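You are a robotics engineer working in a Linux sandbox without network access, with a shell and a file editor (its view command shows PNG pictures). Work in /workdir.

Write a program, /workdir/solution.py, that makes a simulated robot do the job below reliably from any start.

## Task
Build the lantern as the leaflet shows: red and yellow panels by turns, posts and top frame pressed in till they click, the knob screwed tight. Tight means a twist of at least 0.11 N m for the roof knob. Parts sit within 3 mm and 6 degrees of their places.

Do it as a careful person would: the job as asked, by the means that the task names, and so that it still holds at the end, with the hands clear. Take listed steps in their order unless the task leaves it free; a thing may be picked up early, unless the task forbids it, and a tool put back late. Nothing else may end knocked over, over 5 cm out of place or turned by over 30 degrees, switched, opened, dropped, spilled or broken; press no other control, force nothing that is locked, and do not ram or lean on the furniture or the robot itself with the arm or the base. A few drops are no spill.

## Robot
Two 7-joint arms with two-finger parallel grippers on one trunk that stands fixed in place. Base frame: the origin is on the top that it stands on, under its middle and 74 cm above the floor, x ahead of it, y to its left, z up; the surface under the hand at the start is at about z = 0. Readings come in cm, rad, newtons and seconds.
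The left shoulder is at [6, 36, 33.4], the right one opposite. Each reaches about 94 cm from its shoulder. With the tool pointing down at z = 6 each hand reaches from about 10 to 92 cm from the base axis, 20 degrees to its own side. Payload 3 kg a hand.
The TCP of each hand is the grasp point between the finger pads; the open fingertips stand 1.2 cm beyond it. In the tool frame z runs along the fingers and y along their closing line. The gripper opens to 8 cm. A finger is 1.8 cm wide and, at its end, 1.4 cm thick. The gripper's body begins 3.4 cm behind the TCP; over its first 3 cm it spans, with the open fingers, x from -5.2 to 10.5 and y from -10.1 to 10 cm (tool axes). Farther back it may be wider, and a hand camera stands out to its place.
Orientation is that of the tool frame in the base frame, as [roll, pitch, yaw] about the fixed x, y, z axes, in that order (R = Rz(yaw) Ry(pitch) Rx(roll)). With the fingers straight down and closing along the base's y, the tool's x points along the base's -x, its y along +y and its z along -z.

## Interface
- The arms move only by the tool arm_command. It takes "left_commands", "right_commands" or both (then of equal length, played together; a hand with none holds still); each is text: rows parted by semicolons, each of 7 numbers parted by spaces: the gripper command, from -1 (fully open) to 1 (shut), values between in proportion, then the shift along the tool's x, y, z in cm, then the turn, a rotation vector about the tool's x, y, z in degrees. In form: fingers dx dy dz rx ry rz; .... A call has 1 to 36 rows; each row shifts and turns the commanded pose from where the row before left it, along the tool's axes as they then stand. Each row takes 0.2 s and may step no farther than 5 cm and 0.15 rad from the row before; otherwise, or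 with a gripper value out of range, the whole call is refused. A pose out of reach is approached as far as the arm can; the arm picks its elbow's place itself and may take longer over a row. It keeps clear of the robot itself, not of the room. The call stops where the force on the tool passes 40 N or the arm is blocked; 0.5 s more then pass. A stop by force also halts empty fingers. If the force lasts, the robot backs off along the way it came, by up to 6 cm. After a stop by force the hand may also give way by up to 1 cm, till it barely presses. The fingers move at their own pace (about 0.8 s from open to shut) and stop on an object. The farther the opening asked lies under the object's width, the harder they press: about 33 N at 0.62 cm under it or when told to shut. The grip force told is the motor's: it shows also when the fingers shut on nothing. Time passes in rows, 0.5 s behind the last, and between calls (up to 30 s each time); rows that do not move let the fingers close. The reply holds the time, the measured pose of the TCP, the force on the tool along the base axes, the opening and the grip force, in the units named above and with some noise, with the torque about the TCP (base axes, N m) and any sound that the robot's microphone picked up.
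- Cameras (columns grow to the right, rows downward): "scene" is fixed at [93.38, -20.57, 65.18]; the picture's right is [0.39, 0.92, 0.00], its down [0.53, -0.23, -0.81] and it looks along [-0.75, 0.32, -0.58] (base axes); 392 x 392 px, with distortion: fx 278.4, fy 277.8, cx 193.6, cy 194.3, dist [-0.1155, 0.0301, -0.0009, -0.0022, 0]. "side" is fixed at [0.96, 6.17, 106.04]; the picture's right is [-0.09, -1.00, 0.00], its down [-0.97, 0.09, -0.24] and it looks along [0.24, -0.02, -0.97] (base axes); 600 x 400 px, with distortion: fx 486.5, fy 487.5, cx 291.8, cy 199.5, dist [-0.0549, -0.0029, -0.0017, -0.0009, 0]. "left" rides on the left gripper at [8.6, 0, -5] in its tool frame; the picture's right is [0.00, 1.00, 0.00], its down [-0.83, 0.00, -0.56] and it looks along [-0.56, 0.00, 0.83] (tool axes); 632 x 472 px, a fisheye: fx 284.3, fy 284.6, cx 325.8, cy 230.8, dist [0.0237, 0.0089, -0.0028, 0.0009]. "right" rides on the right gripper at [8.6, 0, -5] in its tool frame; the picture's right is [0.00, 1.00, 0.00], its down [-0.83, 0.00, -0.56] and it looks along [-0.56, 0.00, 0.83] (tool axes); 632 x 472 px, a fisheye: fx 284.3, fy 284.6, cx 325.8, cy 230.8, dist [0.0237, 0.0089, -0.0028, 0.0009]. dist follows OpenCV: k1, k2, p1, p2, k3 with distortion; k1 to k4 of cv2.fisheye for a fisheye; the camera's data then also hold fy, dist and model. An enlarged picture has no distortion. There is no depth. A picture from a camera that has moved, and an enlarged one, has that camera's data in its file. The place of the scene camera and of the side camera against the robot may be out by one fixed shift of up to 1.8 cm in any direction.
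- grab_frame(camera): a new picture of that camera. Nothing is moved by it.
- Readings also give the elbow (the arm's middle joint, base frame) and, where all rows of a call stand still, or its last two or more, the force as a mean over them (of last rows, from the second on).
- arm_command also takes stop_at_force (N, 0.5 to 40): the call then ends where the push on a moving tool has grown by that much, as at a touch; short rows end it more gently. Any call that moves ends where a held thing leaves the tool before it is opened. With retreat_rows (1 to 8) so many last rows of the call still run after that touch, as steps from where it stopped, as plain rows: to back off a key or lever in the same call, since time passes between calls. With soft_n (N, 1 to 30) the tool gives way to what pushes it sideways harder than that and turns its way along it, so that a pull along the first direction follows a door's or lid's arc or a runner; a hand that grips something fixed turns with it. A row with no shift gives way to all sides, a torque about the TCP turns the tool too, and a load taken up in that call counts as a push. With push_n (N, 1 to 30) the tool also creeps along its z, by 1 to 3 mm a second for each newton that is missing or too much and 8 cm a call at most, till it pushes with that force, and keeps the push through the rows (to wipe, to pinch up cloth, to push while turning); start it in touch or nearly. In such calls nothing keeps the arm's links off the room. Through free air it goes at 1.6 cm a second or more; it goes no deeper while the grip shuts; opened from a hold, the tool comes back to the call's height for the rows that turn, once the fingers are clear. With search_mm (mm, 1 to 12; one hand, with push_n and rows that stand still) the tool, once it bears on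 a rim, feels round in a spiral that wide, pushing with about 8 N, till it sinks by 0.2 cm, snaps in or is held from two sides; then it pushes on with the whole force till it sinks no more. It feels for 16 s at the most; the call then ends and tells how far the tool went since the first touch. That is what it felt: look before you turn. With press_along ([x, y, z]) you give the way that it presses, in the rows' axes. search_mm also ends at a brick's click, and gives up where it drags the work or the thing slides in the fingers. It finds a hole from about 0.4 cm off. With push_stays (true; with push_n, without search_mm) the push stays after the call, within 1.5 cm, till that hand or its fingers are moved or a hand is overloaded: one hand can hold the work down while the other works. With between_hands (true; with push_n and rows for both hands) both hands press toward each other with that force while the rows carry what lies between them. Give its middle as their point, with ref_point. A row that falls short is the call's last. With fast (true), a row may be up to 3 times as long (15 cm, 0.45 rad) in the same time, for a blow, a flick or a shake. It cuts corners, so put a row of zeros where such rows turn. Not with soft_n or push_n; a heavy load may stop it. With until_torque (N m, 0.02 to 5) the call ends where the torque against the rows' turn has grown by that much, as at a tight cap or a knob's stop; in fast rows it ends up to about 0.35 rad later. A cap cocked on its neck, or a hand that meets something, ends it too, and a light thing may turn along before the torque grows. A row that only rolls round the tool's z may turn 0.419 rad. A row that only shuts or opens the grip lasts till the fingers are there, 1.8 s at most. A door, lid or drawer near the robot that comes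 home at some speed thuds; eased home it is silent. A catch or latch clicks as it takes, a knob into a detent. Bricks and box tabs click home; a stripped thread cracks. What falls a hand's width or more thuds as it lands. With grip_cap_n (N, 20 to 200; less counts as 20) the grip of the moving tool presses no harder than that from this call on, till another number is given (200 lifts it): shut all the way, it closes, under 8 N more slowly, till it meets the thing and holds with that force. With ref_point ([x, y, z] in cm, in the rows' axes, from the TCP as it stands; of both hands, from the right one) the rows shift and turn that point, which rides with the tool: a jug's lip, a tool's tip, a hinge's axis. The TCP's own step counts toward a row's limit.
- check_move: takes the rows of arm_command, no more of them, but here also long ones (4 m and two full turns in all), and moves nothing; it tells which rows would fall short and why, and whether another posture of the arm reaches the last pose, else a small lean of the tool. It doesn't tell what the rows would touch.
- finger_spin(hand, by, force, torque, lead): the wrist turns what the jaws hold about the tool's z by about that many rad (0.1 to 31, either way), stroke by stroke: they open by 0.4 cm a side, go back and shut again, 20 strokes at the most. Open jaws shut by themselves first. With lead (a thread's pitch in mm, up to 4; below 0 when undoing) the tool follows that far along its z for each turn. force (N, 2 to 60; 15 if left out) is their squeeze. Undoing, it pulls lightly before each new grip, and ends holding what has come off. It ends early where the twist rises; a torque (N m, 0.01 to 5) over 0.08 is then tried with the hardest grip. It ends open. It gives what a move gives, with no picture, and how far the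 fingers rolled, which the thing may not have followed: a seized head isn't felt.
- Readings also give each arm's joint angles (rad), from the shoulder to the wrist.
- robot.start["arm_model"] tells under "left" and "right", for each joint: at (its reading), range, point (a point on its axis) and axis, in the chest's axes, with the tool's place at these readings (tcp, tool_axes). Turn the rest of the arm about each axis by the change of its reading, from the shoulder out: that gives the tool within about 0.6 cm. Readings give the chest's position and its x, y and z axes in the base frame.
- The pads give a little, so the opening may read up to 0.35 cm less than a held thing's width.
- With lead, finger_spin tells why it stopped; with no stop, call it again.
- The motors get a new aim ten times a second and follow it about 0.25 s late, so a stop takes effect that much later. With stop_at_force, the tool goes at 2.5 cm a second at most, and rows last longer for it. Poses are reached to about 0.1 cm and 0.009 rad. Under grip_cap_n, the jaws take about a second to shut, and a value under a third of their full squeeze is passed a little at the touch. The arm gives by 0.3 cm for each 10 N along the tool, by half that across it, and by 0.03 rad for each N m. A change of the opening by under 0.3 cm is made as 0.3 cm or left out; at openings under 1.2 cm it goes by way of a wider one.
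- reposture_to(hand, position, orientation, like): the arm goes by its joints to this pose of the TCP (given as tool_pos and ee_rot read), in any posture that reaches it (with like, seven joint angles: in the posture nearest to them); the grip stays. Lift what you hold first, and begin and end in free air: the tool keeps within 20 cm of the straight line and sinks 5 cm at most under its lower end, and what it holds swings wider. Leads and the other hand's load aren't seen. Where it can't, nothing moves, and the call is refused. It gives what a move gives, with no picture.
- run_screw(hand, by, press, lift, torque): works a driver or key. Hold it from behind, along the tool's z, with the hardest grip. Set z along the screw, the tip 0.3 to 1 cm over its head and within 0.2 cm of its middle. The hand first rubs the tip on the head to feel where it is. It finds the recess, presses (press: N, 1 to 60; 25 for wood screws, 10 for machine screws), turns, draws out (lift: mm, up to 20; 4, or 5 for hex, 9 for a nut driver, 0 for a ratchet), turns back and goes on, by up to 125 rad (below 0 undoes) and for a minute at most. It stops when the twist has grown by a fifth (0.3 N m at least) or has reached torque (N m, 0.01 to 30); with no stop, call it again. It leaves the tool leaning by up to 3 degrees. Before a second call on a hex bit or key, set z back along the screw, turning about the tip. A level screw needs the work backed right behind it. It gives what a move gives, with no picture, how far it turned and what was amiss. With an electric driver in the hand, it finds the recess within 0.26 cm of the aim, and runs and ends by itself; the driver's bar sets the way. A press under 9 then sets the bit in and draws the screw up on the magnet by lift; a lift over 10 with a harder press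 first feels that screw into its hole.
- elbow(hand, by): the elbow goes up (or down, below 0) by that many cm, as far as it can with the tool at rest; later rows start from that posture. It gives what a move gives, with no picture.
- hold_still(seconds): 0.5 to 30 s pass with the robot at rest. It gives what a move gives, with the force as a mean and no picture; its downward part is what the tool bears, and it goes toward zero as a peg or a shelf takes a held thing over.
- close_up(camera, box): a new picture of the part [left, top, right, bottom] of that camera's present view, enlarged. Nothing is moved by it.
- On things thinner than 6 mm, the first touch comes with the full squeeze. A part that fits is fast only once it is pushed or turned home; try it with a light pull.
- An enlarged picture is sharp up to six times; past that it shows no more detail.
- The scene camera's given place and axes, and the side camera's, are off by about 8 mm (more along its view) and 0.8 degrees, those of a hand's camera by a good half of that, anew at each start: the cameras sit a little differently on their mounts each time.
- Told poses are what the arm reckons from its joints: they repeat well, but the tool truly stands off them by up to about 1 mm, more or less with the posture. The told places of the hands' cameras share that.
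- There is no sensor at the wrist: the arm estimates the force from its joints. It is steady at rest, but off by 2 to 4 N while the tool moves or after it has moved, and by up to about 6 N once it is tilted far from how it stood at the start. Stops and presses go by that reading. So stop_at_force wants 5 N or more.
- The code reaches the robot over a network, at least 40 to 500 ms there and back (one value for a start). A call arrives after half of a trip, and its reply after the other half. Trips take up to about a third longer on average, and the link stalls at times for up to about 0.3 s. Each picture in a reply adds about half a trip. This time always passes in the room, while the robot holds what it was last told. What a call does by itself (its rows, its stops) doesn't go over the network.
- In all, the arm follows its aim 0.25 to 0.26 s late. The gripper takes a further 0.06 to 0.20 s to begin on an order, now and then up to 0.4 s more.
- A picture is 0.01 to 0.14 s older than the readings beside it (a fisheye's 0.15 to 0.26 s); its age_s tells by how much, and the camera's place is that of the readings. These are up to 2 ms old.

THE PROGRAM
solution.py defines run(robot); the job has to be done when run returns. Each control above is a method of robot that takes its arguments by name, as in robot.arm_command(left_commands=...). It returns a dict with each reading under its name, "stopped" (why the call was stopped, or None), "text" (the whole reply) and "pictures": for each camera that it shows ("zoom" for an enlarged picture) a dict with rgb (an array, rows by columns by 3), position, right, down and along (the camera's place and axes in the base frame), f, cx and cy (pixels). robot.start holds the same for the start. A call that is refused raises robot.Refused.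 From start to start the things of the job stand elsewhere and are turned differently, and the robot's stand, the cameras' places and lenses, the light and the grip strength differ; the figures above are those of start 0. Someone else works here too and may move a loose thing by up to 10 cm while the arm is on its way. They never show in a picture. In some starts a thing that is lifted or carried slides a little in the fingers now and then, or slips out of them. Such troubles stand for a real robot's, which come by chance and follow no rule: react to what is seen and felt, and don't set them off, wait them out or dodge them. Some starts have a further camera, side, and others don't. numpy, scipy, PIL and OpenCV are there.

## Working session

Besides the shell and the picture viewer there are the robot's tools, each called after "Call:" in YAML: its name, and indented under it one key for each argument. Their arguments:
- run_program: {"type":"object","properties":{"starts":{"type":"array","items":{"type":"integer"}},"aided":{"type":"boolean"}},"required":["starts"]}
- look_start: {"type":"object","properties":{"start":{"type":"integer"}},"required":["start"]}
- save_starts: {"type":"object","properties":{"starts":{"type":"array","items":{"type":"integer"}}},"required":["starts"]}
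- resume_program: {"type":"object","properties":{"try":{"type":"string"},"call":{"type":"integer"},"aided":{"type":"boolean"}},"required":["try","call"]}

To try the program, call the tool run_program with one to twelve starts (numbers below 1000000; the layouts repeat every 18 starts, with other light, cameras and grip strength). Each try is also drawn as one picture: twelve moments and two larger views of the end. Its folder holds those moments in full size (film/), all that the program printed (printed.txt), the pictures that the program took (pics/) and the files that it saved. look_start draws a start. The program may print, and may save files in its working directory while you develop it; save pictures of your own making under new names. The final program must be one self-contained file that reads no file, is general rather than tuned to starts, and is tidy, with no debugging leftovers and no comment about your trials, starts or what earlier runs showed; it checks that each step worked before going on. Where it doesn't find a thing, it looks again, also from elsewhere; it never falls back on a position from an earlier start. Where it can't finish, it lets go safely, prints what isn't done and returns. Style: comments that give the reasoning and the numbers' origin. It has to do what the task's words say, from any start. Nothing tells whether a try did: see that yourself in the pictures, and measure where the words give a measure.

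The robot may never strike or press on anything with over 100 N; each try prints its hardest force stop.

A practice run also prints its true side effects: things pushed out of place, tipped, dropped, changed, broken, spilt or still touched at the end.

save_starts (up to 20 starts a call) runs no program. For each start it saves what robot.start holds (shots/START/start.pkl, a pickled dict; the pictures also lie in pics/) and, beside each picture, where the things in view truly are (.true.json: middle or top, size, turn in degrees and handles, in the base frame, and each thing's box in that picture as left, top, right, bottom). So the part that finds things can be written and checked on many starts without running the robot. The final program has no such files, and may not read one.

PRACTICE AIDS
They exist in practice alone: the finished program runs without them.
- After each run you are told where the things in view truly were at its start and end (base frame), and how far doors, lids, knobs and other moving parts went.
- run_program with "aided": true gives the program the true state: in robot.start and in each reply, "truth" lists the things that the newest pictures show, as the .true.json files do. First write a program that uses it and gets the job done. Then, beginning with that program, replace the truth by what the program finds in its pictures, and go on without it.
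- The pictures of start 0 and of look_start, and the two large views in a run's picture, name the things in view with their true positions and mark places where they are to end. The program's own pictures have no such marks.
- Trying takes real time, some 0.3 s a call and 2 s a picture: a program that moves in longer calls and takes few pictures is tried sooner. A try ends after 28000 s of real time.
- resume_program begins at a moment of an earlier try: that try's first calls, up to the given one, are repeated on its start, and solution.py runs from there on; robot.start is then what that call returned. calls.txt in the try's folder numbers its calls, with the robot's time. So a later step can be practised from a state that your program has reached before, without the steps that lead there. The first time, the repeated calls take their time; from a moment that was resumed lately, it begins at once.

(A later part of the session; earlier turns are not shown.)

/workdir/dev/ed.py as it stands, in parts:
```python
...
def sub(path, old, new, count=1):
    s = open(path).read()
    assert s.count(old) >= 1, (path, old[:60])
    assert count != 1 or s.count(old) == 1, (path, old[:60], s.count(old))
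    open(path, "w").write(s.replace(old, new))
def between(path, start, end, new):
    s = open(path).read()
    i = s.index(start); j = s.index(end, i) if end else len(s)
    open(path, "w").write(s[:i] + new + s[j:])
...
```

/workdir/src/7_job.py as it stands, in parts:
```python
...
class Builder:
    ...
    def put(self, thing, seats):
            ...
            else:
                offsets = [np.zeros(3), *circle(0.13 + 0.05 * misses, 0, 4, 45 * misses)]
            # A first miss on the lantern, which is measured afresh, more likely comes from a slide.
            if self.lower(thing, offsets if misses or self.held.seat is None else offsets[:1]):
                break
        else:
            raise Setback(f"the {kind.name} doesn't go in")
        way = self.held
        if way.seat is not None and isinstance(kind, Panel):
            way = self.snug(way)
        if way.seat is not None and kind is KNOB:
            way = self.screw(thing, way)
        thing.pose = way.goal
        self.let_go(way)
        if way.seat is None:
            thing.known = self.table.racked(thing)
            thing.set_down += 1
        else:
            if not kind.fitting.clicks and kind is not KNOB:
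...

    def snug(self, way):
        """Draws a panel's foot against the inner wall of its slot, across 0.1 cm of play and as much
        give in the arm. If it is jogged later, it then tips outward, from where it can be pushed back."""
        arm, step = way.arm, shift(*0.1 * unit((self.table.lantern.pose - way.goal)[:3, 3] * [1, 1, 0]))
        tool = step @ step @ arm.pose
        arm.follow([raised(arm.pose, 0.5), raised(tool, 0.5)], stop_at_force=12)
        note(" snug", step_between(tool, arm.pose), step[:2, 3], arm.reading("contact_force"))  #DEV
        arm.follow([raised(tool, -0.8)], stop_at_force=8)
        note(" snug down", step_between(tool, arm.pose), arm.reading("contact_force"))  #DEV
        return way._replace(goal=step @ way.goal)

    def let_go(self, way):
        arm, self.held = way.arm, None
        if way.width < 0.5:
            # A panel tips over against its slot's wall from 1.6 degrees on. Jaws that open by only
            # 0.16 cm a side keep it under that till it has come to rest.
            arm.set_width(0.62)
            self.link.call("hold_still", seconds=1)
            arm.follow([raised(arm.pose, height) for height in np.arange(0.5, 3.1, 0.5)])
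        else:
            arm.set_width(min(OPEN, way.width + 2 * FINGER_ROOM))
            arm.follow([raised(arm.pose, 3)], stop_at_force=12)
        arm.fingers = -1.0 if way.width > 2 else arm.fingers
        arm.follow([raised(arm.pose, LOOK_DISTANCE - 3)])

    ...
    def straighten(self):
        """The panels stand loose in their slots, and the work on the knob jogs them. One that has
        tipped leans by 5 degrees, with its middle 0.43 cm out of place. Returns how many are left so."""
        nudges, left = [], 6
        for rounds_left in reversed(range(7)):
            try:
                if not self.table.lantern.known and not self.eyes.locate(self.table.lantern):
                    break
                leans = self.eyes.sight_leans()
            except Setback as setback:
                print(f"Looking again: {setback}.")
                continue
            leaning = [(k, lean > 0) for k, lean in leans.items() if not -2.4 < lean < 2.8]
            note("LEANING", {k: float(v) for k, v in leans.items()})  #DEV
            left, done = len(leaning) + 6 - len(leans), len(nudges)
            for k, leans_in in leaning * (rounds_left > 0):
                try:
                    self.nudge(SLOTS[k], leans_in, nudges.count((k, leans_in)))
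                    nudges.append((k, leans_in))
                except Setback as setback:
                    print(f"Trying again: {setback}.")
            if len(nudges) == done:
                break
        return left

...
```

```bash
cd /workdir; cp -r src src_bak12; cat > /tmp/e.py <<'EOF'
exec(open("dev/ed.py").read())
sub(J,'''        if way.seat is not None and isinstance(kind, Panel):
            way = self.snug(way)
''','')
between(J,'    def snug(self, way):','    def let_go(self, way):','')
sub(J,'for rounds_left in reversed(range(7)):','for rounds_left in reversed(range(14)):')
EOF
python3 /tmp/e.py; sed -n 465,492p src/7_job.py; cat dev/ed.py; cat src/1_geometry.py
```

```text
            # A first miss on the lantern, which is measured afresh, more likely comes from a slide.
            if self.lower(thing, offsets if misses or self.held.seat is None else offsets[:1]):
                break
        else:
            raise Setback(f"the {kind.name} doesn't go in")
        way = self.held
        if way.seat is not None and kind is KNOB:
            way = self.screw(thing, way)
        thing.pose = way.goal
        self.let_go(way)
        if way.seat is None:
            thing.known = self.table.racked(thing)
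            thing.set_down += 1
        else:
            if not kind.fitting.clicks and kind is not KNOB:
                self.verify(thing, way)
            self.table.things.remove(thing)
            self.table.lantern.kind = Lantern((*self.table.lantern.kind.parts, (kind, way.seat)))

    def let_go(self, way):
        arm, self.held = way.arm, None
        if way.width < 0.5:
            # A panel tips over against its slot's wall from 1.6 degrees on. Jaws that open by only
            # 0.16 cm a side keep it under that till it has come to rest.
            arm.set_width(0.62)
            self.link.call("hold_still", seconds=1)
            arm.follow([raised(arm.pose, height) for height in np.arange(0.5, 3.1, 0.5)])
        else:
import re
def sub(path, old, new, count=1):
    s = open(path).read()
    assert s.count(old) >= 1, (path, old[:60])
    assert count != 1 or s.count(old) == 1, (path, old[:60], s.count(old))
    open(path, "w").write(s.replace(old, new))
def between(path, start, end, new):
    s = open(path).read()
    i = s.index(start); j = s.index(end, i) if end else len(s)
    open(path, "w").write(s[:i] + new + s[j:])
V, K, F, A, P, J = ["src/%s.py" % n for n in ("2_vision", "3_kinds", "4_finding", "5_arm", "6_planner", "7_job")]
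"""Builds the hexagonal lantern in the leaflet's order.

    holder, candle, six posts, three red panels, three yellow panels, top frame, roof, knob

Every part goes through the same cycle: find it, measure it from close by, choose an arm and a grip
that suit both the pick and the place, measure it again in the fingers, lower it by feel and check
that it sits. A part that no single grip can bring home is first set down where a better grip is
possible. All seeing is done with the two hand cameras, which are calibrated on the lantern's base.

Lengths are in cm, angles in degrees unless said otherwise, and poses are 4 x 4 matrices.
"""
import heapq
import itertools
from collections import namedtuple

import cv2
import numpy as np
from scipy.optimize import least_squares
from scipy.spatial.distance import cdist
from scipy.spatial.transform import Rotation

RANDOM = np.random.default_rng(0)
UP = np.array([0.0, 0.0, 1.0])
inverse = np.linalg.inv


# ------------------------------------------------------------------------------------------------
# Poses
# ------------------------------------------------------------------------------------------------

def shift(x=0.0, y=0.0, z=0.0):
    pose = np.eye(4)
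    pose[:3, 3] = x, y, z
    return pose


def turn(axis, degrees):
    """A turn about the axis "x", "y" or "z"."""
    i, j = {"x": (1, 2), "y": (2, 0), "z": (0, 1)}[axis]
    cos, sin = np.cos(np.radians(degrees)), np.sin(np.radians(degrees))
    pose = np.eye(4)
    pose[i, i], pose[i, j], pose[j, i], pose[j, j] = cos, -sin, sin, cos
    return pose


def apply(pose, points):
    """Points carried by one pose, or by each of a stack of poses."""
    return points @ np.swapaxes(pose[..., :3, :3], -1, -2) + pose[..., None, :3, 3]


def nudged(pose, step):
    """The pose shifted by step[:3] and turned about its own origin by step[3:] (rad), both in the
    outer frame's axes. A stack of steps gives a stack of poses."""
    step = np.asarray(step, float)
    out = np.broadcast_to(pose, step.shape[:-1] + (4, 4)).copy()
    out[..., :3, :3] = Rotation.from_rotvec(step[..., 3:]).as_matrix() @ pose[:3, :3]
    out[..., :3, 3] += step[..., :3]
    return out


def step_between(start, end):
    """The step with which `nudged` turns one pose into the other."""
    rotation = Rotation.from_matrix(end[:3, :3] @ start[:3, :3].T)
    return np.r_[end[:3, 3] - start[:3, 3], rotation.as_rotvec()]


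def subdivided(poses, distance, degrees):
    """The poses with so many put in between that no step is longer than the limits."""
    out = [poses[0]]
    for start, end in zip(poses, poses[1:]):
        step = step_between(start, end)
        count = 1 + int(max(length(step[:3]) / distance, np.degrees(length(step[3:])) / degrees))
        out += list(nudged(start, np.outer(np.arange(1, count + 1) / count, step)))
    return np.array(out)


def spread(across, up, tilt, yaw):
    """Standard deviations of a step: horizontal and vertical in cm, tilt and yaw in degrees."""
    return np.r_[across, across, up, np.radians([tilt, tilt, yaw])]


def length(vectors):
    return np.linalg.norm(vectors, axis=-1)


def unit(vectors):
    return vectors / (length(vectors)[..., None] + 1e-12)


def angle_between(a, b):
    return np.degrees(np.arccos(np.clip(unit(a) @ unit(b), -1, 1)))


def heading(vector):
    return np.degrees(np.arctan2(vector[1], vector[0]))


def wrapped(degrees, period=360):
    return (degrees + period / 2) % period - period / 2


def circle(radius, height, count, phase=0.0):
    angles = np.radians(phase + np.arange(count) * 360 / count)
    return np.c_[radius * np.cos(angles), radius * np.sin(angles), np.full(count, float(height))]


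def lattice(xs, ys, zs):
    return np.array(list(itertools.product(xs, ys, zs)), float)


def balls(points, radius):
    """Spheres as rows of x, y, z, radius. Obstacles and things that block a view are made of them."""
    return np.c_[points, np.full(len(points), radius)]


def moved_balls(pose, spheres):
    return np.c_[apply(pose, spheres[:, :3]), spheres[:, 3]]


NO_BALLS = np.zeros((0, 4))
```

```bash
cd /workdir; cat src/2_vision.py src/3_kinds.py
```

```text
# ------------------------------------------------------------------------------------------------
# Pictures, and fitting a part's edges to them
# ------------------------------------------------------------------------------------------------

class View:
    """One picture of a hand camera, whole (fisheye) or enlarged (pinhole)."""

    def __init__(self, picture, mount):
        self.picture = picture
        # The blur takes out the grain; the offset keeps colour ratios sane in black places.
        self.rgb = cv2.GaussianBlur(picture["rgb"].astype(np.float32), (0, 0), 1.0) + 4
        axes = np.array([picture["right"], picture["down"], picture["along"]]).T
        self.told = shift(*picture["position"])
        self.told[:3, :3] = Rotation.from_matrix(axes).as_matrix()
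        self.blockers = NO_BALLS        # parts of the robot that stand in the picture
        self.palm = np.zeros(3)         # the normal of the plane through the eye behind which the palm hides all
        self.remount(mount)

    def remount(self, mount):
        """`mount` is the step from the told to the true camera pose, in the camera's own axes."""
        self.pose = self.told @ nudged(np.eye(4), mount)
        self.eye = self.pose[:3, 3]

    def pixels(self, local):
        """Where points given in the camera's frame show in the picture."""
        p = self.picture
        if p.get("model") == "fisheye":
            off_axis = np.hypot(local[..., 0], local[..., 1]) + 1e-9
            theta = np.arctan2(off_axis, local[..., 2])
            scale = theta * np.polyval([*p["dist"][::-1], 1], theta ** 2) / off_axis
        else:
            scale = 1 / np.maximum(local[..., 2], 1e-3)
        return np.stack([p["cx"] + p["f"] * local[..., 0] * scale,
                         p["cy"] + p.get("fy", p["f"]) * local[..., 1] * scale], -1)

    def project(self, points):
        return self.pixels((points - self.eye) @ self.pose[:3, :3])

    def inside(self, pixels, border=4):
        size = np.array(self.rgb.shape[1::-1])
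        return np.all((pixels > border) & (pixels < size - border), axis=-1)

    def sees(self, points, spheres):
        """Which points are hidden neither by the robot nor by the spheres."""
        return ((points - self.eye) @ self.palm >= 0) & ~hidden(self.eye, points, np.vstack([spheres, self.blockers]))

    def usable(self, pixels):
        """Leaves out a whole picture's black corners and the palm, which fills it from row 410 on."""
        if self.picture.get("model") != "fisheye":
            return self.inside(pixels)
        centre = self.picture["cx"], self.picture["cy"]
        return self.inside(pixels) & (length(pixels - centre) < 300) & (pixels[..., 1] < 410)


def sample(image, pixels):
    """Interpolated values at a 2-D array of pixels. OpenCV takes at most 32767 rows at a time."""
    return np.concatenate([cv2.remap(image, part, None, cv2.INTER_LINEAR, borderMode=cv2.BORDER_REPLICATE)
                           for part in np.array_split(pixels.astype(np.float32), 1 + len(pixels) // 30000)])


def hidden(eye, points, spheres):
    """Which points lie behind one of the spheres, as seen from the eye."""
    rays, centres = points - eye, spheres[:, :3] - eye
    along = unit(rays) @ centres.T
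    missed_by = (centres ** 2).sum(1) - along ** 2
    in_front = (along > 0) & (along < length(rays)[:, None] - spheres[:, 3])
    return (in_front & (missed_by < spheres[:, 3] ** 2)).any(1)


# Points on a model's edges, the edge's direction there, the way across it, and the weights of
# red, green and blue whose sum rises that way.
Edges = namedtuple("Edges", "points along across contrast")

# Weights for the contrasts that occur. Each uses the colour that the inner side lacks the most.
OFF_GOLD = (-0.5, -0.5, 1.0)
OFF_RED = (-1.0, 1.0, 0.0)          # also off the red-brown wood
OFF_WARM = (-1.0, 0.0, 1.0)
OFF_DARK = (0.4, 0.4, 0.2)
OFF_DARK_RIM = (-0.3, 0.7, 0.3)
ONTO_RED = (1.0, -1.0, 0.0)


def edges(points, along, across, contrast):
    return Edges(points, *(np.broadcast_to(np.asarray(v, float), points.shape)
                           for v in (along, across, contrast)))


def joined(parts):
    return Edges(*(np.vstack(column) for column in zip(*parts)))


def chosen(parts, keep):
    return Edges(*(column[keep] for column in parts))


def moved_edges(pose, parts):
    axes = pose[:3, :3].T
    return Edges(apply(pose, parts.points), parts.along @ axes, parts.across @ axes, parts.contrast)


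def ring(radius, height, contrast, count=16):
    out = circle(1, 0, count)
    return edges(circle(radius, height, count), np.cross(UP, out), out, contrast)


def line(start, end, across, contrast, count=8):
    start, end = np.array(start, float), np.array(end, float)
    return edges(np.linspace(start, end, count), unit(end - start), across, contrast)


def sixfold(*parts):
    return joined([moved_edges(turn("z", 60 * k), part) for k in range(6) for part in parts])


def silhouette(profile, eye, contrast, hexagon=False):
    """The outline of a turned solid, or of a hexagonal one with corners on its x axis, as seen from
    the eye. The profile lists (radius, height) from the bottom up."""
    radii, heights = np.array(profile, float).T
    if hexagon:
        parts = [sixfold(line([0.95 * r, 0.0866 * r, h], [0.55 * r, 0.7794 * r, h], UP, contrast))
                 for r, h in profile]
    else:
        parts = [ring(r, h, contrast, int(np.clip(24 * r, 12, 60))) for r, h in profile if r > 0.1]
        for (r0, h0), (r1, h1) in zip(profile, profile[1:]):
            # A cone's two outline generators are where a plane through the eye touches it.
            cosine = (r0 + (r1 - r0) * (eye[2] - h0) / (h1 - h0)) / (length(eye[:2]) + 1e-9)
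            for side in (-1, 1) if abs(cosine) < 1 and h1 - h0 > 0.2 else ():
                around = heading(eye) + side * np.degrees(np.arccos(cosine))
                low, high = circle(r0, h0, 1, around)[0], circle(r1, h1, 1, around)[0]
                parts.append(line(0.9 * low + 0.1 * high, 0.1 * low + 0.9 * high, UP, contrast,
                                  int(np.clip(3 * (h1 - h0), 3, 24))))
    points, along, _, weights = joined(parts)
    sight = unit(points - eye)
    across = unit(np.cross(along, sight))
    depths = np.sinh(np.linspace(-6, 6, 161)) * 0.05      # dense near the edge, out to 10 cm

    def strikes(side):
        ray = (points + side * across)[:, None] + sight[:, None] * depths[:, None]
        radius = length(ray[..., :2])
        if hexagon:
            radius = (ray @ circle(1 / 0.866, 0, 6, 30).T).max(-1)
        return (radius < np.interp(ray[..., 2], heights, radii, left=-1, right=-1)).any(1)

    # A candidate is on the outline if a ray just to one side strikes the solid and the other misses.
    ahead, behind = strikes(0.03), strikes(-0.03)
    return chosen(Edges(points, along, across * np.where(ahead, -1, 1)[:, None], weights), ahead != behind)


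# step: the fitted parameters; doubt: their standard deviations; share: the part of the visible
# model edges that the pictures confirm; count: how many edge points do so.
Fit = namedtuple("Fit", "step doubt share count")

EDGE_MIN = 0.06         # the least relative colour change that counts as an edge; grain gives 0.02
EDGE_NOISE = 3.0        # px; well above the scatter, as model errors are shared by many points


def edge_responses(view, pixels, normals, contrast, reach, signed):
    """How strongly each edge shows at offsets of -reach ... reach px along its normal."""
    offsets = np.arange(-reach - 1.5, reach + 1.51, 0.5)
    track = pixels[:, None] + offsets[:, None] * normals[:, None]
    beside = (normals[:, ::-1] * [-1, 1])[:, None]
    colours = sum(sample(view.rgb, track + k * beside) for k in (-2, 0, 2))
    # Dividing by the local mean makes the response independent of the light, while a step in it
    # stays symmetric, so that its middle is the edge.
    mean = cv2.blur(colours, (25, 1), borderType=cv2.BORDER_REPLICATE)[:, 3:-3]
    change = ((colours[:, 6:] - colours[:, :-6]) / mean * contrast[:, None]).sum(2)
    return change if signed else np.abs(change)


def best_basin(votes, slopes):
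    """The parameters, in sigmas, that put the most edge points on their votes. A population narrows
    in from coarse to fine; half of its steps slide a single edge far while the others stay put."""
    count, rows, centre = slopes.shape[1], np.arange(len(votes)), votes.shape[1] // 2
    slides = unit(slopes @ inverse(np.eye(count) + slopes.T @ slopes))
    elite = np.zeros((1, count))
    for scatter in 1.3 * 0.6 ** np.arange(12):
        slack = 2 * int(max(1.0, 0.3 * scatter * np.median(length(slopes)))) + 1
        widened = cv2.blur(cv2.dilate(votes, np.ones((1, slack))), (slack, 1))
        steps = np.vstack([scatter * RANDOM.normal(size=(600, count)),
                           1.3 * RANDOM.normal(size=(600, 1)) * RANDOM.choice(slides, 600)])
        tries = np.vstack([elite, RANDOM.choice(elite, len(steps)) + steps])
        columns = np.clip(np.rint(2 * tries @ slopes.T).astype(int) + centre, 0, 2 * centre)
        elite = tries[np.argsort(0.004 * (tries ** 2).sum(1) - widened[rows, columns].mean(1))[:20]]
    return elite[0]


def fit_edges(kind, views, placing, sigma, spheres=NO_BALLS):
    """Fits the parameters of `placing(step, view)`, the kind's pose in the view's camera frame.

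    `sigma` tells how far each parameter may be off. A random search over that range finds the
    basin, so that no edge is taken for its neighbour; Gauss-Newton rounds then finish."""
    count = len(sigma)

    def measure(scaled, reach):
        """Per edge point: its responses, and how far (px) one sigma of each parameter moves it."""
        responses, slopes = [], []
        for view in views:
            local = placing(scaled * sigma, view)
            model = kind.outline(inverse(local)[:3, 3])
            seen = view.inside(view.pixels(apply(local, model.points)))
            seen &= view.sees(apply(view.pose @ local, model.points), spheres)
            if not seen.any():
                continue
            points, along, across, contrast = chosen(model, seen)
            pixels, ahead, outside = (view.pixels(apply(local, points + 0.01 * d))
                                      for d in (0, along, across))
            normals = unit((ahead - pixels)[:, ::-1] * [1, -1])
            normals *= np.sign(((outside - pixels) * normals).sum(1))[:, None]
            probes = np.array([placing((scaled + 0.01 * e) * sigma, view) for e in np.eye(count)])
            slopes.append(((view.pixels(apply(probes, points)) - pixels) * normals).sum(2).T / 0.01)
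            responses.append(edge_responses(view, pixels, normals, contrast, reach, kind.signed))
        return (np.vstack(responses), np.vstack(slopes)) if slopes else (None, None)

    scaled, reach = np.zeros(count), 90
    failure = Fit(scaled, sigma, 0.0, 0)
    responses, slopes = measure(scaled, reach)
    if responses is None:
        return failure
    scaled = best_basin(np.clip(responses / (4 * EDGE_MIN) - 0.2, 0, 1).astype(np.float32), slopes)
    for reach in (8, 5, 4, 3):
        responses, slopes = measure(scaled, reach)
        if responses is None:
            return failure
        offsets = np.arange(-reach, reach + 0.1, 0.5)
        peak = 1 + np.argmax((responses * np.exp(-0.5 * (offsets / reach) ** 2))[:, 1:-1], 1)
        before, top, after = (responses[np.arange(len(peak)), peak + k] for k in (-1, 0, 1))
        found = offsets[peak] + 0.5 * np.clip((before - after) / (2 * (before - 2 * top + after) - 1e-9), -1, 1)
        change = np.zeros(count)
        for _ in range(6):
            error = found - slopes @ change
            weight = (top > EDGE_MIN) / (1 + (error / (0.25 * reach)) ** 2) / EDGE_NOISE ** 2
            normal = slopes.T @ (weight[:, None] * slopes) + np.eye(count)
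            change = np.linalg.solve(normal, slopes.T @ (weight * found) - scaled)
        scaled = scaled + change
    good = (top > EDGE_MIN) & (np.abs(error) < 1.5)
    return Fit(scaled * sigma, np.sqrt(np.diag(inverse(normal))) * sigma, good.mean(), int(good.sum()))


def fit_pose(kind, pose, views, sigma, spheres=NO_BALLS, frame=None):
    """The kind's pose near the given one that fits the views best, and the fit itself.

    `sigma` holds for the frame, by default a level one at the part's foot and turned with it. An
    arm's true place is off by up to 0.1 cm with its posture, so each further view may shift by that."""
    if frame is None:
        frame = shift(*pose[:3, 3]) @ turn("z", heading(pose[:3, 0]))
    within = inverse(frame) @ pose

    def stepped(step):
        return frame @ nudged(np.eye(4), step[:6]) @ within

    def placing(step, view):
        shifts = np.r_[0, 0, 0, step[6:]].reshape(-1, 3)
        return inverse(view.pose) @ shift(*shifts[views.index(view)]) @ stepped(step)

    fit = fit_edges(kind, views, placing, np.r_[sigma, np.full(3 * len(views) - 3, 0.1)], spheres)
    return stepped(fit.step), fit

# ------------------------------------------------------------------------------------------------
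# The things on the table. All sizes were measured in enlarged pictures. Each thing's frame has its
# origin in the middle of its foot, z up, and x through a corner or along the width.
# ------------------------------------------------------------------------------------------------

def band(radius, low, high, eye, contrast):
    """The two borders of a painted band round a cylinder, on the side that faces the eye."""
    facing = circle(1, 0, 24) @ unit(eye * [1, 1, 0]) > 0.4
    return joined([chosen(ring(radius, height, contrast, 24)._replace(across=np.tile(way * UP, (24, 1))), facing)
                   for height, way in ((low, -1), (high, 1))])


def discs(radii, height, size):
    """Rings of spheres that fill a flat round body."""
    return np.vstack([balls(circle(r, height, max(1, int(4.5 * r / size))), size) for r in radii])


def column(radius, low, high):
    return balls(lattice([0], [0], np.linspace(low, high, 2 + int((high - low) / radius))), radius)


def rectangle(half_x, half_y, height, count):
    run = np.linspace(-1, 1, count)
    return np.vstack([lattice(run * half_x, [-half_y, half_y], [height]),
                      lattice([-half_x, half_x], run * half_y, [height])])


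def lying(axis_height, slope=0.0):
    """The rest pose of a round part on its side, its foot's middle at the given height."""
    return shift(0, 0, axis_height) @ turn("y", 90 + slope)


def upside_down(height):
    return shift(0, 0, height) @ turn("y", 180)


STANDING = np.eye(4)
ALL_ROUND = tuple(range(0, 360, 15))

# A place to take a part: a frame on it with y along the closing line, the part's width there, the
# turns of that frame about the part's axis that are as good, and how much the grip is disliked.
Grip = namedtuple("Grip", "frame width spins cost")

# How a part goes home: how far it sinks from the first touch, the height above its seat from which
< truncated lines 303-315 >
...und in it.
    rests: the poses in which it can lie on a flat top. period: its symmetry about z (0: round).
    twins: turns that leave its colours where they are, so that only its edges tell them apart.
    spare_grips: further places to take it once it has fallen."""
    colours = ("red", "brown", "gold", "amber", "straw")
    rests, twins, spare_grips = (STANDING,), (), []
    period = 0
    signed = True       # whether its edges have a known bright side

    @property
    def middle(self):
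        return self.spheres[:, :3].mean(0)

    @property
    def small(self):
        """Small parts may land in any of several ways."""
        return len(self.rests) > 1

    def centred(self, rest):
        """The rest pose with the part's middle over the origin."""
        return shift(*-apply(rest, self.middle[None])[0, :2]) @ rest

    def outline(self, eye):
        """The edges that show from the eye, all in the kind's own frame."""
        raise NotImplementedError

    def facing(self, poses, eyes):
        """How well it shows from the eye: 1, or down to 0 for a flat thing that is seen edge-on."""
        return 1.0


class Tray(Kind):
    name, period = "tray", 180
    half, floor = (14.0, 14.25), 0.6
    marks = [("blue", 1, np.vstack([rectangle(13.5, 13.75, 0.9, 7), rectangle(11.5, 11.75, 0.6, 4)])),
             ("blue", -1, rectangle(14.7, 14.95, 0.9, 7))]
    spheres = balls(rectangle(13.8, 14.05, 1.15, 41), 0.4)


class Leaflet(Kind):
    """The board leans back at 57 degrees. Its frame lies under its top edge, x toward its back."""
    name, period = "leaflet", 360
    board = shift(-17.2) @ turn("y", -57)
    marks = [("pale", 1, apply(board, np.vstack([lattice([0.8, 30.7], np.linspace(-20, 20, 7), [0]),
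                                                 lattice(np.linspace(3, 28, 5), [-20.3, 20.3], [0])]))),
             ("pale", -1, apply(board, np.vstack([lattice([-1.2], np.linspace(-20, 20, 9), [0]),
                                                  lattice([1, 4, 7], [-23, 23], [0])])))]
    spheres = balls(np.vstack([apply(board, lattice(np.linspace(1, 30.5, 15), np.linspace(-20, 20, 19), [-0.8])),
                               lattice(np.arange(-15, 2, 2.2), np.linspace(-20, 20, 19), [-1.0])]), 1.5)


class Base(Kind):
    name, period, colours = "base", 60, ("brown", "amber")
    top = 2.4
    marks = [("brown", 1, np.vstack([circle(3.8, 2.4, 6), circle(7.2, 2.2, 6), circle(6.2, 2.2, 6, 30)])),
             ("brown", -1, np.vstack([circle(9.6, 0.6, 6), circle(8.4, 0.6, 6, 30)])),
             ("blue", -1, circle(3.2, 2.4, 6, 30))]
    spheres = discs([3.5, 5.4, 7.0], 1.2, 1.15)
    # The dark insides of the holes and slots begin below the 0.15 cm chamfers.
    openings = sixfold(moved_edges(shift(6), ring(0.41, 2.25, OFF_DARK, 12)),
                       *(moved_edges(turn("z", 30), line([5.196 + 0.18 * side, -1.9, 2.25],
                                                         [5.196 + 0.18 * side, 1.9, 2.25],
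                                                         [side, 0, 0], OFF_DARK, 7)) for side in (-1, 1)))

    def outline(self, eye):
        return joined([self.openings, silhouette([(8.5, 0), (8.5, 1.1), (7.85, 1.11), (7.85, 2.3)], eye, OFF_WARM,
                                                 hexagon=True)])


class Holder(Kind):
    name, rests, twins = "candle holder", (STANDING, lying(2.25)), (upside_down(2.8),)
    marks = [("gold", 1, np.vstack([circle(1.9, 2.5, 8), circle(1.9, 0.3, 8)])),
             ("gold", -1, np.vstack([circle(3.4, 1.4, 10)]))]
    spheres = np.vstack([discs([1.55], z, 0.7) for z in (0.7, 1.4, 2.1)])
    # The fingertips have to stay above the base, so the low grips serve only to move or turn it.
    grips = grips([2.6, 1.4, 0.4], 4.5) + grips([3.0], 4.5, cost=2.2)
    fitting = Fitting(1.2, 3.5, 10, False)

    def outline(self, eye):
        outside = silhouette([(2.15, 0), (2.25, 0.1), (2.25, 2.8)], eye, OFF_GOLD)
        return joined([outside, ring(1.89, 2.7, OFF_DARK, 30)]) if eye[2] > 4 else outside


class Candle(Kind):
    name, rests, signed = "candle", (STANDING, lying(1.8)), False
    # The body hardly differs from the table in colour, so the small flame has to give it away.
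    marks = [("amber", 1, lattice([0], [0], [5.5, 5.9])),
             ("amber", -1, np.vstack([circle(1.4, 5.0, 8), circle(1.2, 1.0, 4)]))]
    spheres = np.vstack([discs([1.1], z, 0.7) for z in (0.7, 1.8, 3.0, 4.1)] + [column(0.45, 5.2, 6.6)])
    grips, spare_grips = grips([4.05, 4.6], 3.6), grips([2.5, 1.0], 3.6, cost=1.0)
    fitting = Fitting(2.5, 5.5, 12, False)

    def outline(self, eye):
        return silhouette([(1.7, 0), (1.8, 0.1), (1.8, 5.0)], eye, (-0.4, 0.2, 1.2))


class Post(Kind):
    name, rests, twins = "post", (STANDING, lying(0.6)), (upside_down(12.4),)
    marks = [("red", 1, lattice([0], [0], np.linspace(2.6, 9.6, 8))),
             ("red", -1, np.vstack([circle(1.3, z, 4) for z in (3, 6, 9)])),
             ("red", -1, lattice([0], [0], [0.3, 11.9]))]
    spheres = np.vstack([column(0.6, 1.8, 10.6), column(0.4, 0.4, 1.0), column(0.3, 11.4, 11.8)])
    grips, spare_grips = grips([9.4, 10.0, 10.6], 1.2), grips([7.5, 5.0, 2.2], 1.2, cost=2.0)
    fitting = Fitting(1.2, 4.2, 22, True)   # it snaps at 13 to 15 N

    def outline(self, eye):
        whole = silhouette([(0.6, 1.2), (0.6, 11.2), (0.3, 11.21), (0.3, 11.85), (0.15, 12.1)], eye, OFF_RED)
        return joined([whole._replace(contrast=np.where(whole.points[:, 2:] > 11.205, OFF_GOLD, OFF_RED)),
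                       band(0.62, 1.75, 2.1, eye, ONTO_RED), band(0.62, 10.25, 10.6, eye, ONTO_RED)])


class Panel(Kind):
    period = 180
    rests, twins = (STANDING, lying(0.15) @ turn("z", 90), lying(2.2)), (upside_down(12.1),)
    spheres = balls(lattice(np.linspace(-1.85, 1.85, 6), [0], np.linspace(0.35, 10.65, 15)), 0.35)
    # Only a grip on its faces fits between the posts. It is aimed from above their tops.
    spare_grips = grips([6.5, 4.0, 1.5], 0.3, (0, 180), 2.0) + grips([8.3, 7.0, 5.5, 4.0, 2.5, 1.0], 4.4, (90, 270), 3.0)
    grips = grips([8.9, 9.6, 10.3], 0.3, (0, 180)) + grips([9.6, 10.3, 11.0], 4.4, (90, 270), 2.0)
    fitting = Fitting(1.2, 15.0, 12, False)

    def __init__(self, name, colour):
        self.name = name
        self.marks = [(colour, 1, lattice([-1.4, 1.4], [0], np.linspace(2.2, 9.9, 6))),
                      (colour, -1, np.vstack([lattice([-2.6, 2.6], [0], [3, 6, 9]),
                                              lattice([-1, 1], [0], [0.6, 11.5])]))]

    def facing(self, poses, eyes):
        sight = unit(eyes - poses[..., :3, 3] - 5.5 * poses[..., :3, 2])
        return np.clip((np.abs((sight * poses[..., :3, 1]).sum(-1)) - 0.1) / 0.25, 0, 1)

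    def outline(self, eye):
        if abs(eye[1]) > 1.5:
            # The painted field in its dark rim shows the same whatever stands behind the panel.
            # The rim is wider at the foot, which tells the two ends apart.
            y, onto_rim = 0.15 * np.sign(eye[1]), (-0.8, -0.2, 0.0)
            return joined([line([x, y, 1.8], [x, y, 10.4], [x, 0, 0], onto_rim, 20) for x in (-1.94, 1.94)]
                          + [line([-1.6, y, 1.45], [1.6, y, 1.45], -UP, onto_rim, 10),
                             line([-1.6, y, 10.72], [1.6, y, 10.72], UP, onto_rim, 10),
                             line([-1.8, y * np.sign(eye[2]), 0], [1.8, y * np.sign(eye[2]), 0], -UP, OFF_DARK_RIM, 14)])
        # Held by its faces, it shows its own hand's camera only the near side of its rim.
        x = 2.2 * np.sign(eye[0])
        return joined([line([x, y, 0.3], [x, y, 10.7], [0, y, 0], OFF_DARK_RIM, 18) for y in (-0.15, 0.15)]
                      + [line([x, -0.05, 0], [x, 0.05, 0], -UP, OFF_DARK_RIM, 10)])


class Slot(Kind):
    """An empty place in the panels' rack, in the frame of a panel that stands in it."""
    name = "slot"
    spheres = balls(lattice(range(-2, 3), [0], [1]), 0.7)

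    def outline(self, eye):
        return joined([line([-2.1, y, 1.6], [2.1, y, 1.6], [0, y, 0], OFF_DARK, 10) for y in (-0.2, 0.2)]
                      + [line([x, -0.1, 1.6], [x, 0.1, 1.6], [x, 0, 0], OFF_DARK, 4) for x in (-2.3, 2.3)]
                      + [line([x, -0.4, 1.6], [x, 0.4, 1.6], [-x, 0, 0], OFF_DARK, 4) for x in (-2.6, 2.6)])


class Frame(Kind):
    name, period, colours = "top frame", 60, ("brown", "gold", "amber")
    marks = [("brown", 1, np.vstack([circle(6.9, 0.8, 6), circle(5.5, 0.8, 6, 30)])),
             ("brown", -1, np.vstack([circle(8.6, 0.6, 6), circle(7.6, 0.6, 6, 30)])),
             ("brown", -1, circle(3.1, 0.7, 6, 30))]
    spheres = np.vstack([balls(sixfold(*(line([r, 0, 0.6], [r * 0.58, r * 0.72, 0.6], UP, UP, 6) for r in (5.7, 6.9)),
                                       line([1.6, 0, 0.6], [4.8, 0, 0.6], UP, UP, 4)).points, 0.6),
                         column(1.1, 1.1, 2.2), column(0.3, 3.4, 6.5)])
    grips, fitting = grips([3.7], 2.2), Fitting(1.0, 3.0, 35, True)
    holes = sixfold(moved_edges(shift(6), ring(0.35, 1.2, OFF_DARK, 12)))

    def outline(self, eye):
        return joined([self.holes, silhouette([(7.6, 0), (7.6, 1.2)], eye, OFF_WARM, hexagon=True),
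                       silhouette([(0.3, 3.6), (0.3, 6.8)], eye, OFF_GOLD)])


class Roof(Kind):
    name = "roof"
    marks = [("red", 1, np.vstack([circle(7.4, 0.6, 10), circle(4.0, 1.5, 6)])),
             ("red", -1, circle(9.6, 0.3, 12))]
    spheres = np.vstack([discs([r], z, size) for r, z, size in
                         ((8.0, 0.3, 0.5), (7.0, 0.2, 0.6), (5.8, 0.3, 0.7), (4.4, 0.6, 0.9), (2.6, 1.0, 1.3),
                          (0.8, 2.6, 0.7), (0.8, 3.9, 0.7))])
    grips, fitting = grips([4.6], 3.0), Fitting(3.0, 7.5, 15, False)

    def outline(self, eye):
        return joined([silhouette([(8.6, 0), (8.6, 0.35)], eye, OFF_WARM), ring(0.35, 4.6, OFF_DARK, 16),
                       silhouette([(1.5, 3.2), (1.5, 4.6)], eye, (0.3, -1.0, 0.6))])      # gold on red


class Knob(Kind):
    name, rests = "knob", (STANDING, lying(1.28))
    profile = [(0.86, 0), (1.28, 0.3), (1.28, 1.6), (0.5, 2.33), (0.75, 2.75), (0.63, 3.23), (0.02, 3.8)]
    marks = [("gold", 1, np.vstack([circle(0.9, 0.5, 4), circle(0.9, 1.4, 4, 45), lattice([0], [0], [2.4, 2.8, 3.2])])),
             ("gold", -1, np.vstack([circle(2.1, 1.0, 6), circle(1.4, 3.0, 6), lattice([0], [0], [-0.8, 4.4])]))]
    spheres = np.vstack([discs([0.68], z, 0.6) for z in (0.6, 1.3)] + [column(0.7, 2.4, 3.0)])
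    # A lying knob can also be taken from foot to tip, where its sides can't be reached.
    grips = grips([1.45, 1.9], 2.55) + [Grip(shift(0, 0, 1.9) @ turn("y", -90) @ turn("z", yaw), 3.8, (0,), 3.0)
                                        for yaw in (-90, 90)]
    fitting = Fitting(0.36, 2.5, 6, False)

    def outline(self, eye):
        return silhouette(self.profile, eye, OFF_GOLD)


TRAY, LEAFLET, BASE, HOLDER, CANDLE, POST = Tray(), Leaflet(), Base(), Holder(), Candle(), Post()
RED, YELLOW = Panel("red panel", "red"), Panel("yellow panel", "straw")
SLOT, FRAME, ROOF, KNOB = Slot(), Frame(), Roof(), Knob()

# The parts in the leaflet's order, with their seats on the base. A slot's y points inward, and the
# knob's seat is where its thread starts.
HOLES = [turn("z", 60 * k) @ shift(6, 0, 1.2) for k in range(6)]
SLOTS = [turn("z", 30 + 60 * k) @ shift(5.196, 0, 1.2) @ turn("z", 90) for k in range(6)]
STEPS = [(HOLDER, [shift(0, 0, 1.2)]), (CANDLE, [shift(0, 0, 1.5)]), (POST, HOLES), (RED, SLOTS[0::2]),
         (YELLOW, SLOTS[1::2]), (FRAME, [shift(0, 0, 12.4)]), (ROOF, [shift(0, 0, 13.6)]),
         (KNOB, [shift(0, 0, 18.81)])]


class Upper(Kind):
    """A part whose foot is hidden up to some height."""

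    def __init__(self, kind, height):
        self.kind, self.height, self.name, self.signed = kind, height, kind.name, kind.signed

    def outline(self, eye):
        whole = self.kind.outline(eye)
        return chosen(whole, whole.points[:, 2] >= self.height)


class Lantern(Kind):
    """The lantern as far as it is built; its parts are (kind, seat) pairs, the base first."""
    name, period = "lantern", 60

    def __init__(self, parts=((BASE, STANDING),)):
        self.parts = parts
        self.spheres = np.vstack([moved_balls(seat, kind.spheres) for kind, seat in parts])
        # Seen from above, the highest of the wide parts hides all under it.
        top, seat = [part for part in parts if part[0] in (BASE, FRAME, ROOF)][-1]
        self.marks = [(colour, sign, apply(seat, points)) for colour, sign, points in top.marks]
        self.shown = [(top, seat)]
        if top is BASE:
            # Against the red panels, only the posts' tops stand out.
            post = Upper(POST, 9.0) if parts[-1][0] in (RED, YELLOW) else POST
            self.shown += [(post, seat) for kind, seat in parts if kind is POST]

    def has(self, kind, seat):
        return any(other is kind and length(place[:3, 3] - seat[:3, 3]) < 1 for other, place in self.parts)

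    def without(self, seat):
        return Lantern([part for part in self.parts if length(part[1][:3, 3] - seat[:3, 3]) > 1])

    def outline(self, eye):
        return joined([moved_edges(seat, kind.outline(apply(inverse(seat), eye[None])[0]))
                       for kind, seat in self.shown])


class Flank(Lantern):
    """What shows of the finished lantern from the side, and has no play."""

    def __init__(self, parts):
        super().__init__(parts)
        self.shown = [part for part in parts if part[0] in (BASE, POST)]


def lean_shown(view, panel, blockers):
    """How far a panel in the finished lantern leans inward, or None if the picture doesn't tell.

    Posts and frame crowd its edges, so all leans are tried for the one that puts the long sides
    of its painted field on the plainest step from bright to dark."""
    leans, slides, heights = np.arange(-6, 6.1, 0.25), np.arange(-0.21, 0.22, 0.03), np.linspace(1.8, 10.4, 30)
    poses = np.array([[panel @ shift(slide) @ turn("x", -lean) for slide in slides] for lean in leans])

    def sides(outside):
        return apply(poses, lattice([-1.94 - outside, 1.94 + outside], [-0.15], heights))

    def red(outside):
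        return sample(view.rgb, view.project(sides(outside)).reshape(-1, 60, 2))[..., 0].reshape(*poses.shape[:2], 60)

    field, rim = np.minimum(red(-0.16), red(-0.08)), np.maximum(red(0.08), red(0.16))
    seen = np.array([view.sees(points, blockers) & view.inside(view.project(points))
                     for points in sides(0.08)[:, len(slides) // 2]])
    scores = (np.clip((field - rim) / np.median(field), 0, 0.5) * seen[:, None]).sum(2).max(1)
    best = np.argmax(scores)
    note("   scan", leans[best], scores[best], scores[np.abs(leans - leans[best]) >= 2].max() / scores[best], seen[best].sum(), "TRUE", true_lean(view, panel))  #DEV
    plain = scores[best] > 7 and scores[np.abs(leans - leans[best]) >= 2].max() < 0.87 * scores[best]
    return leans[best] if plain else None
```

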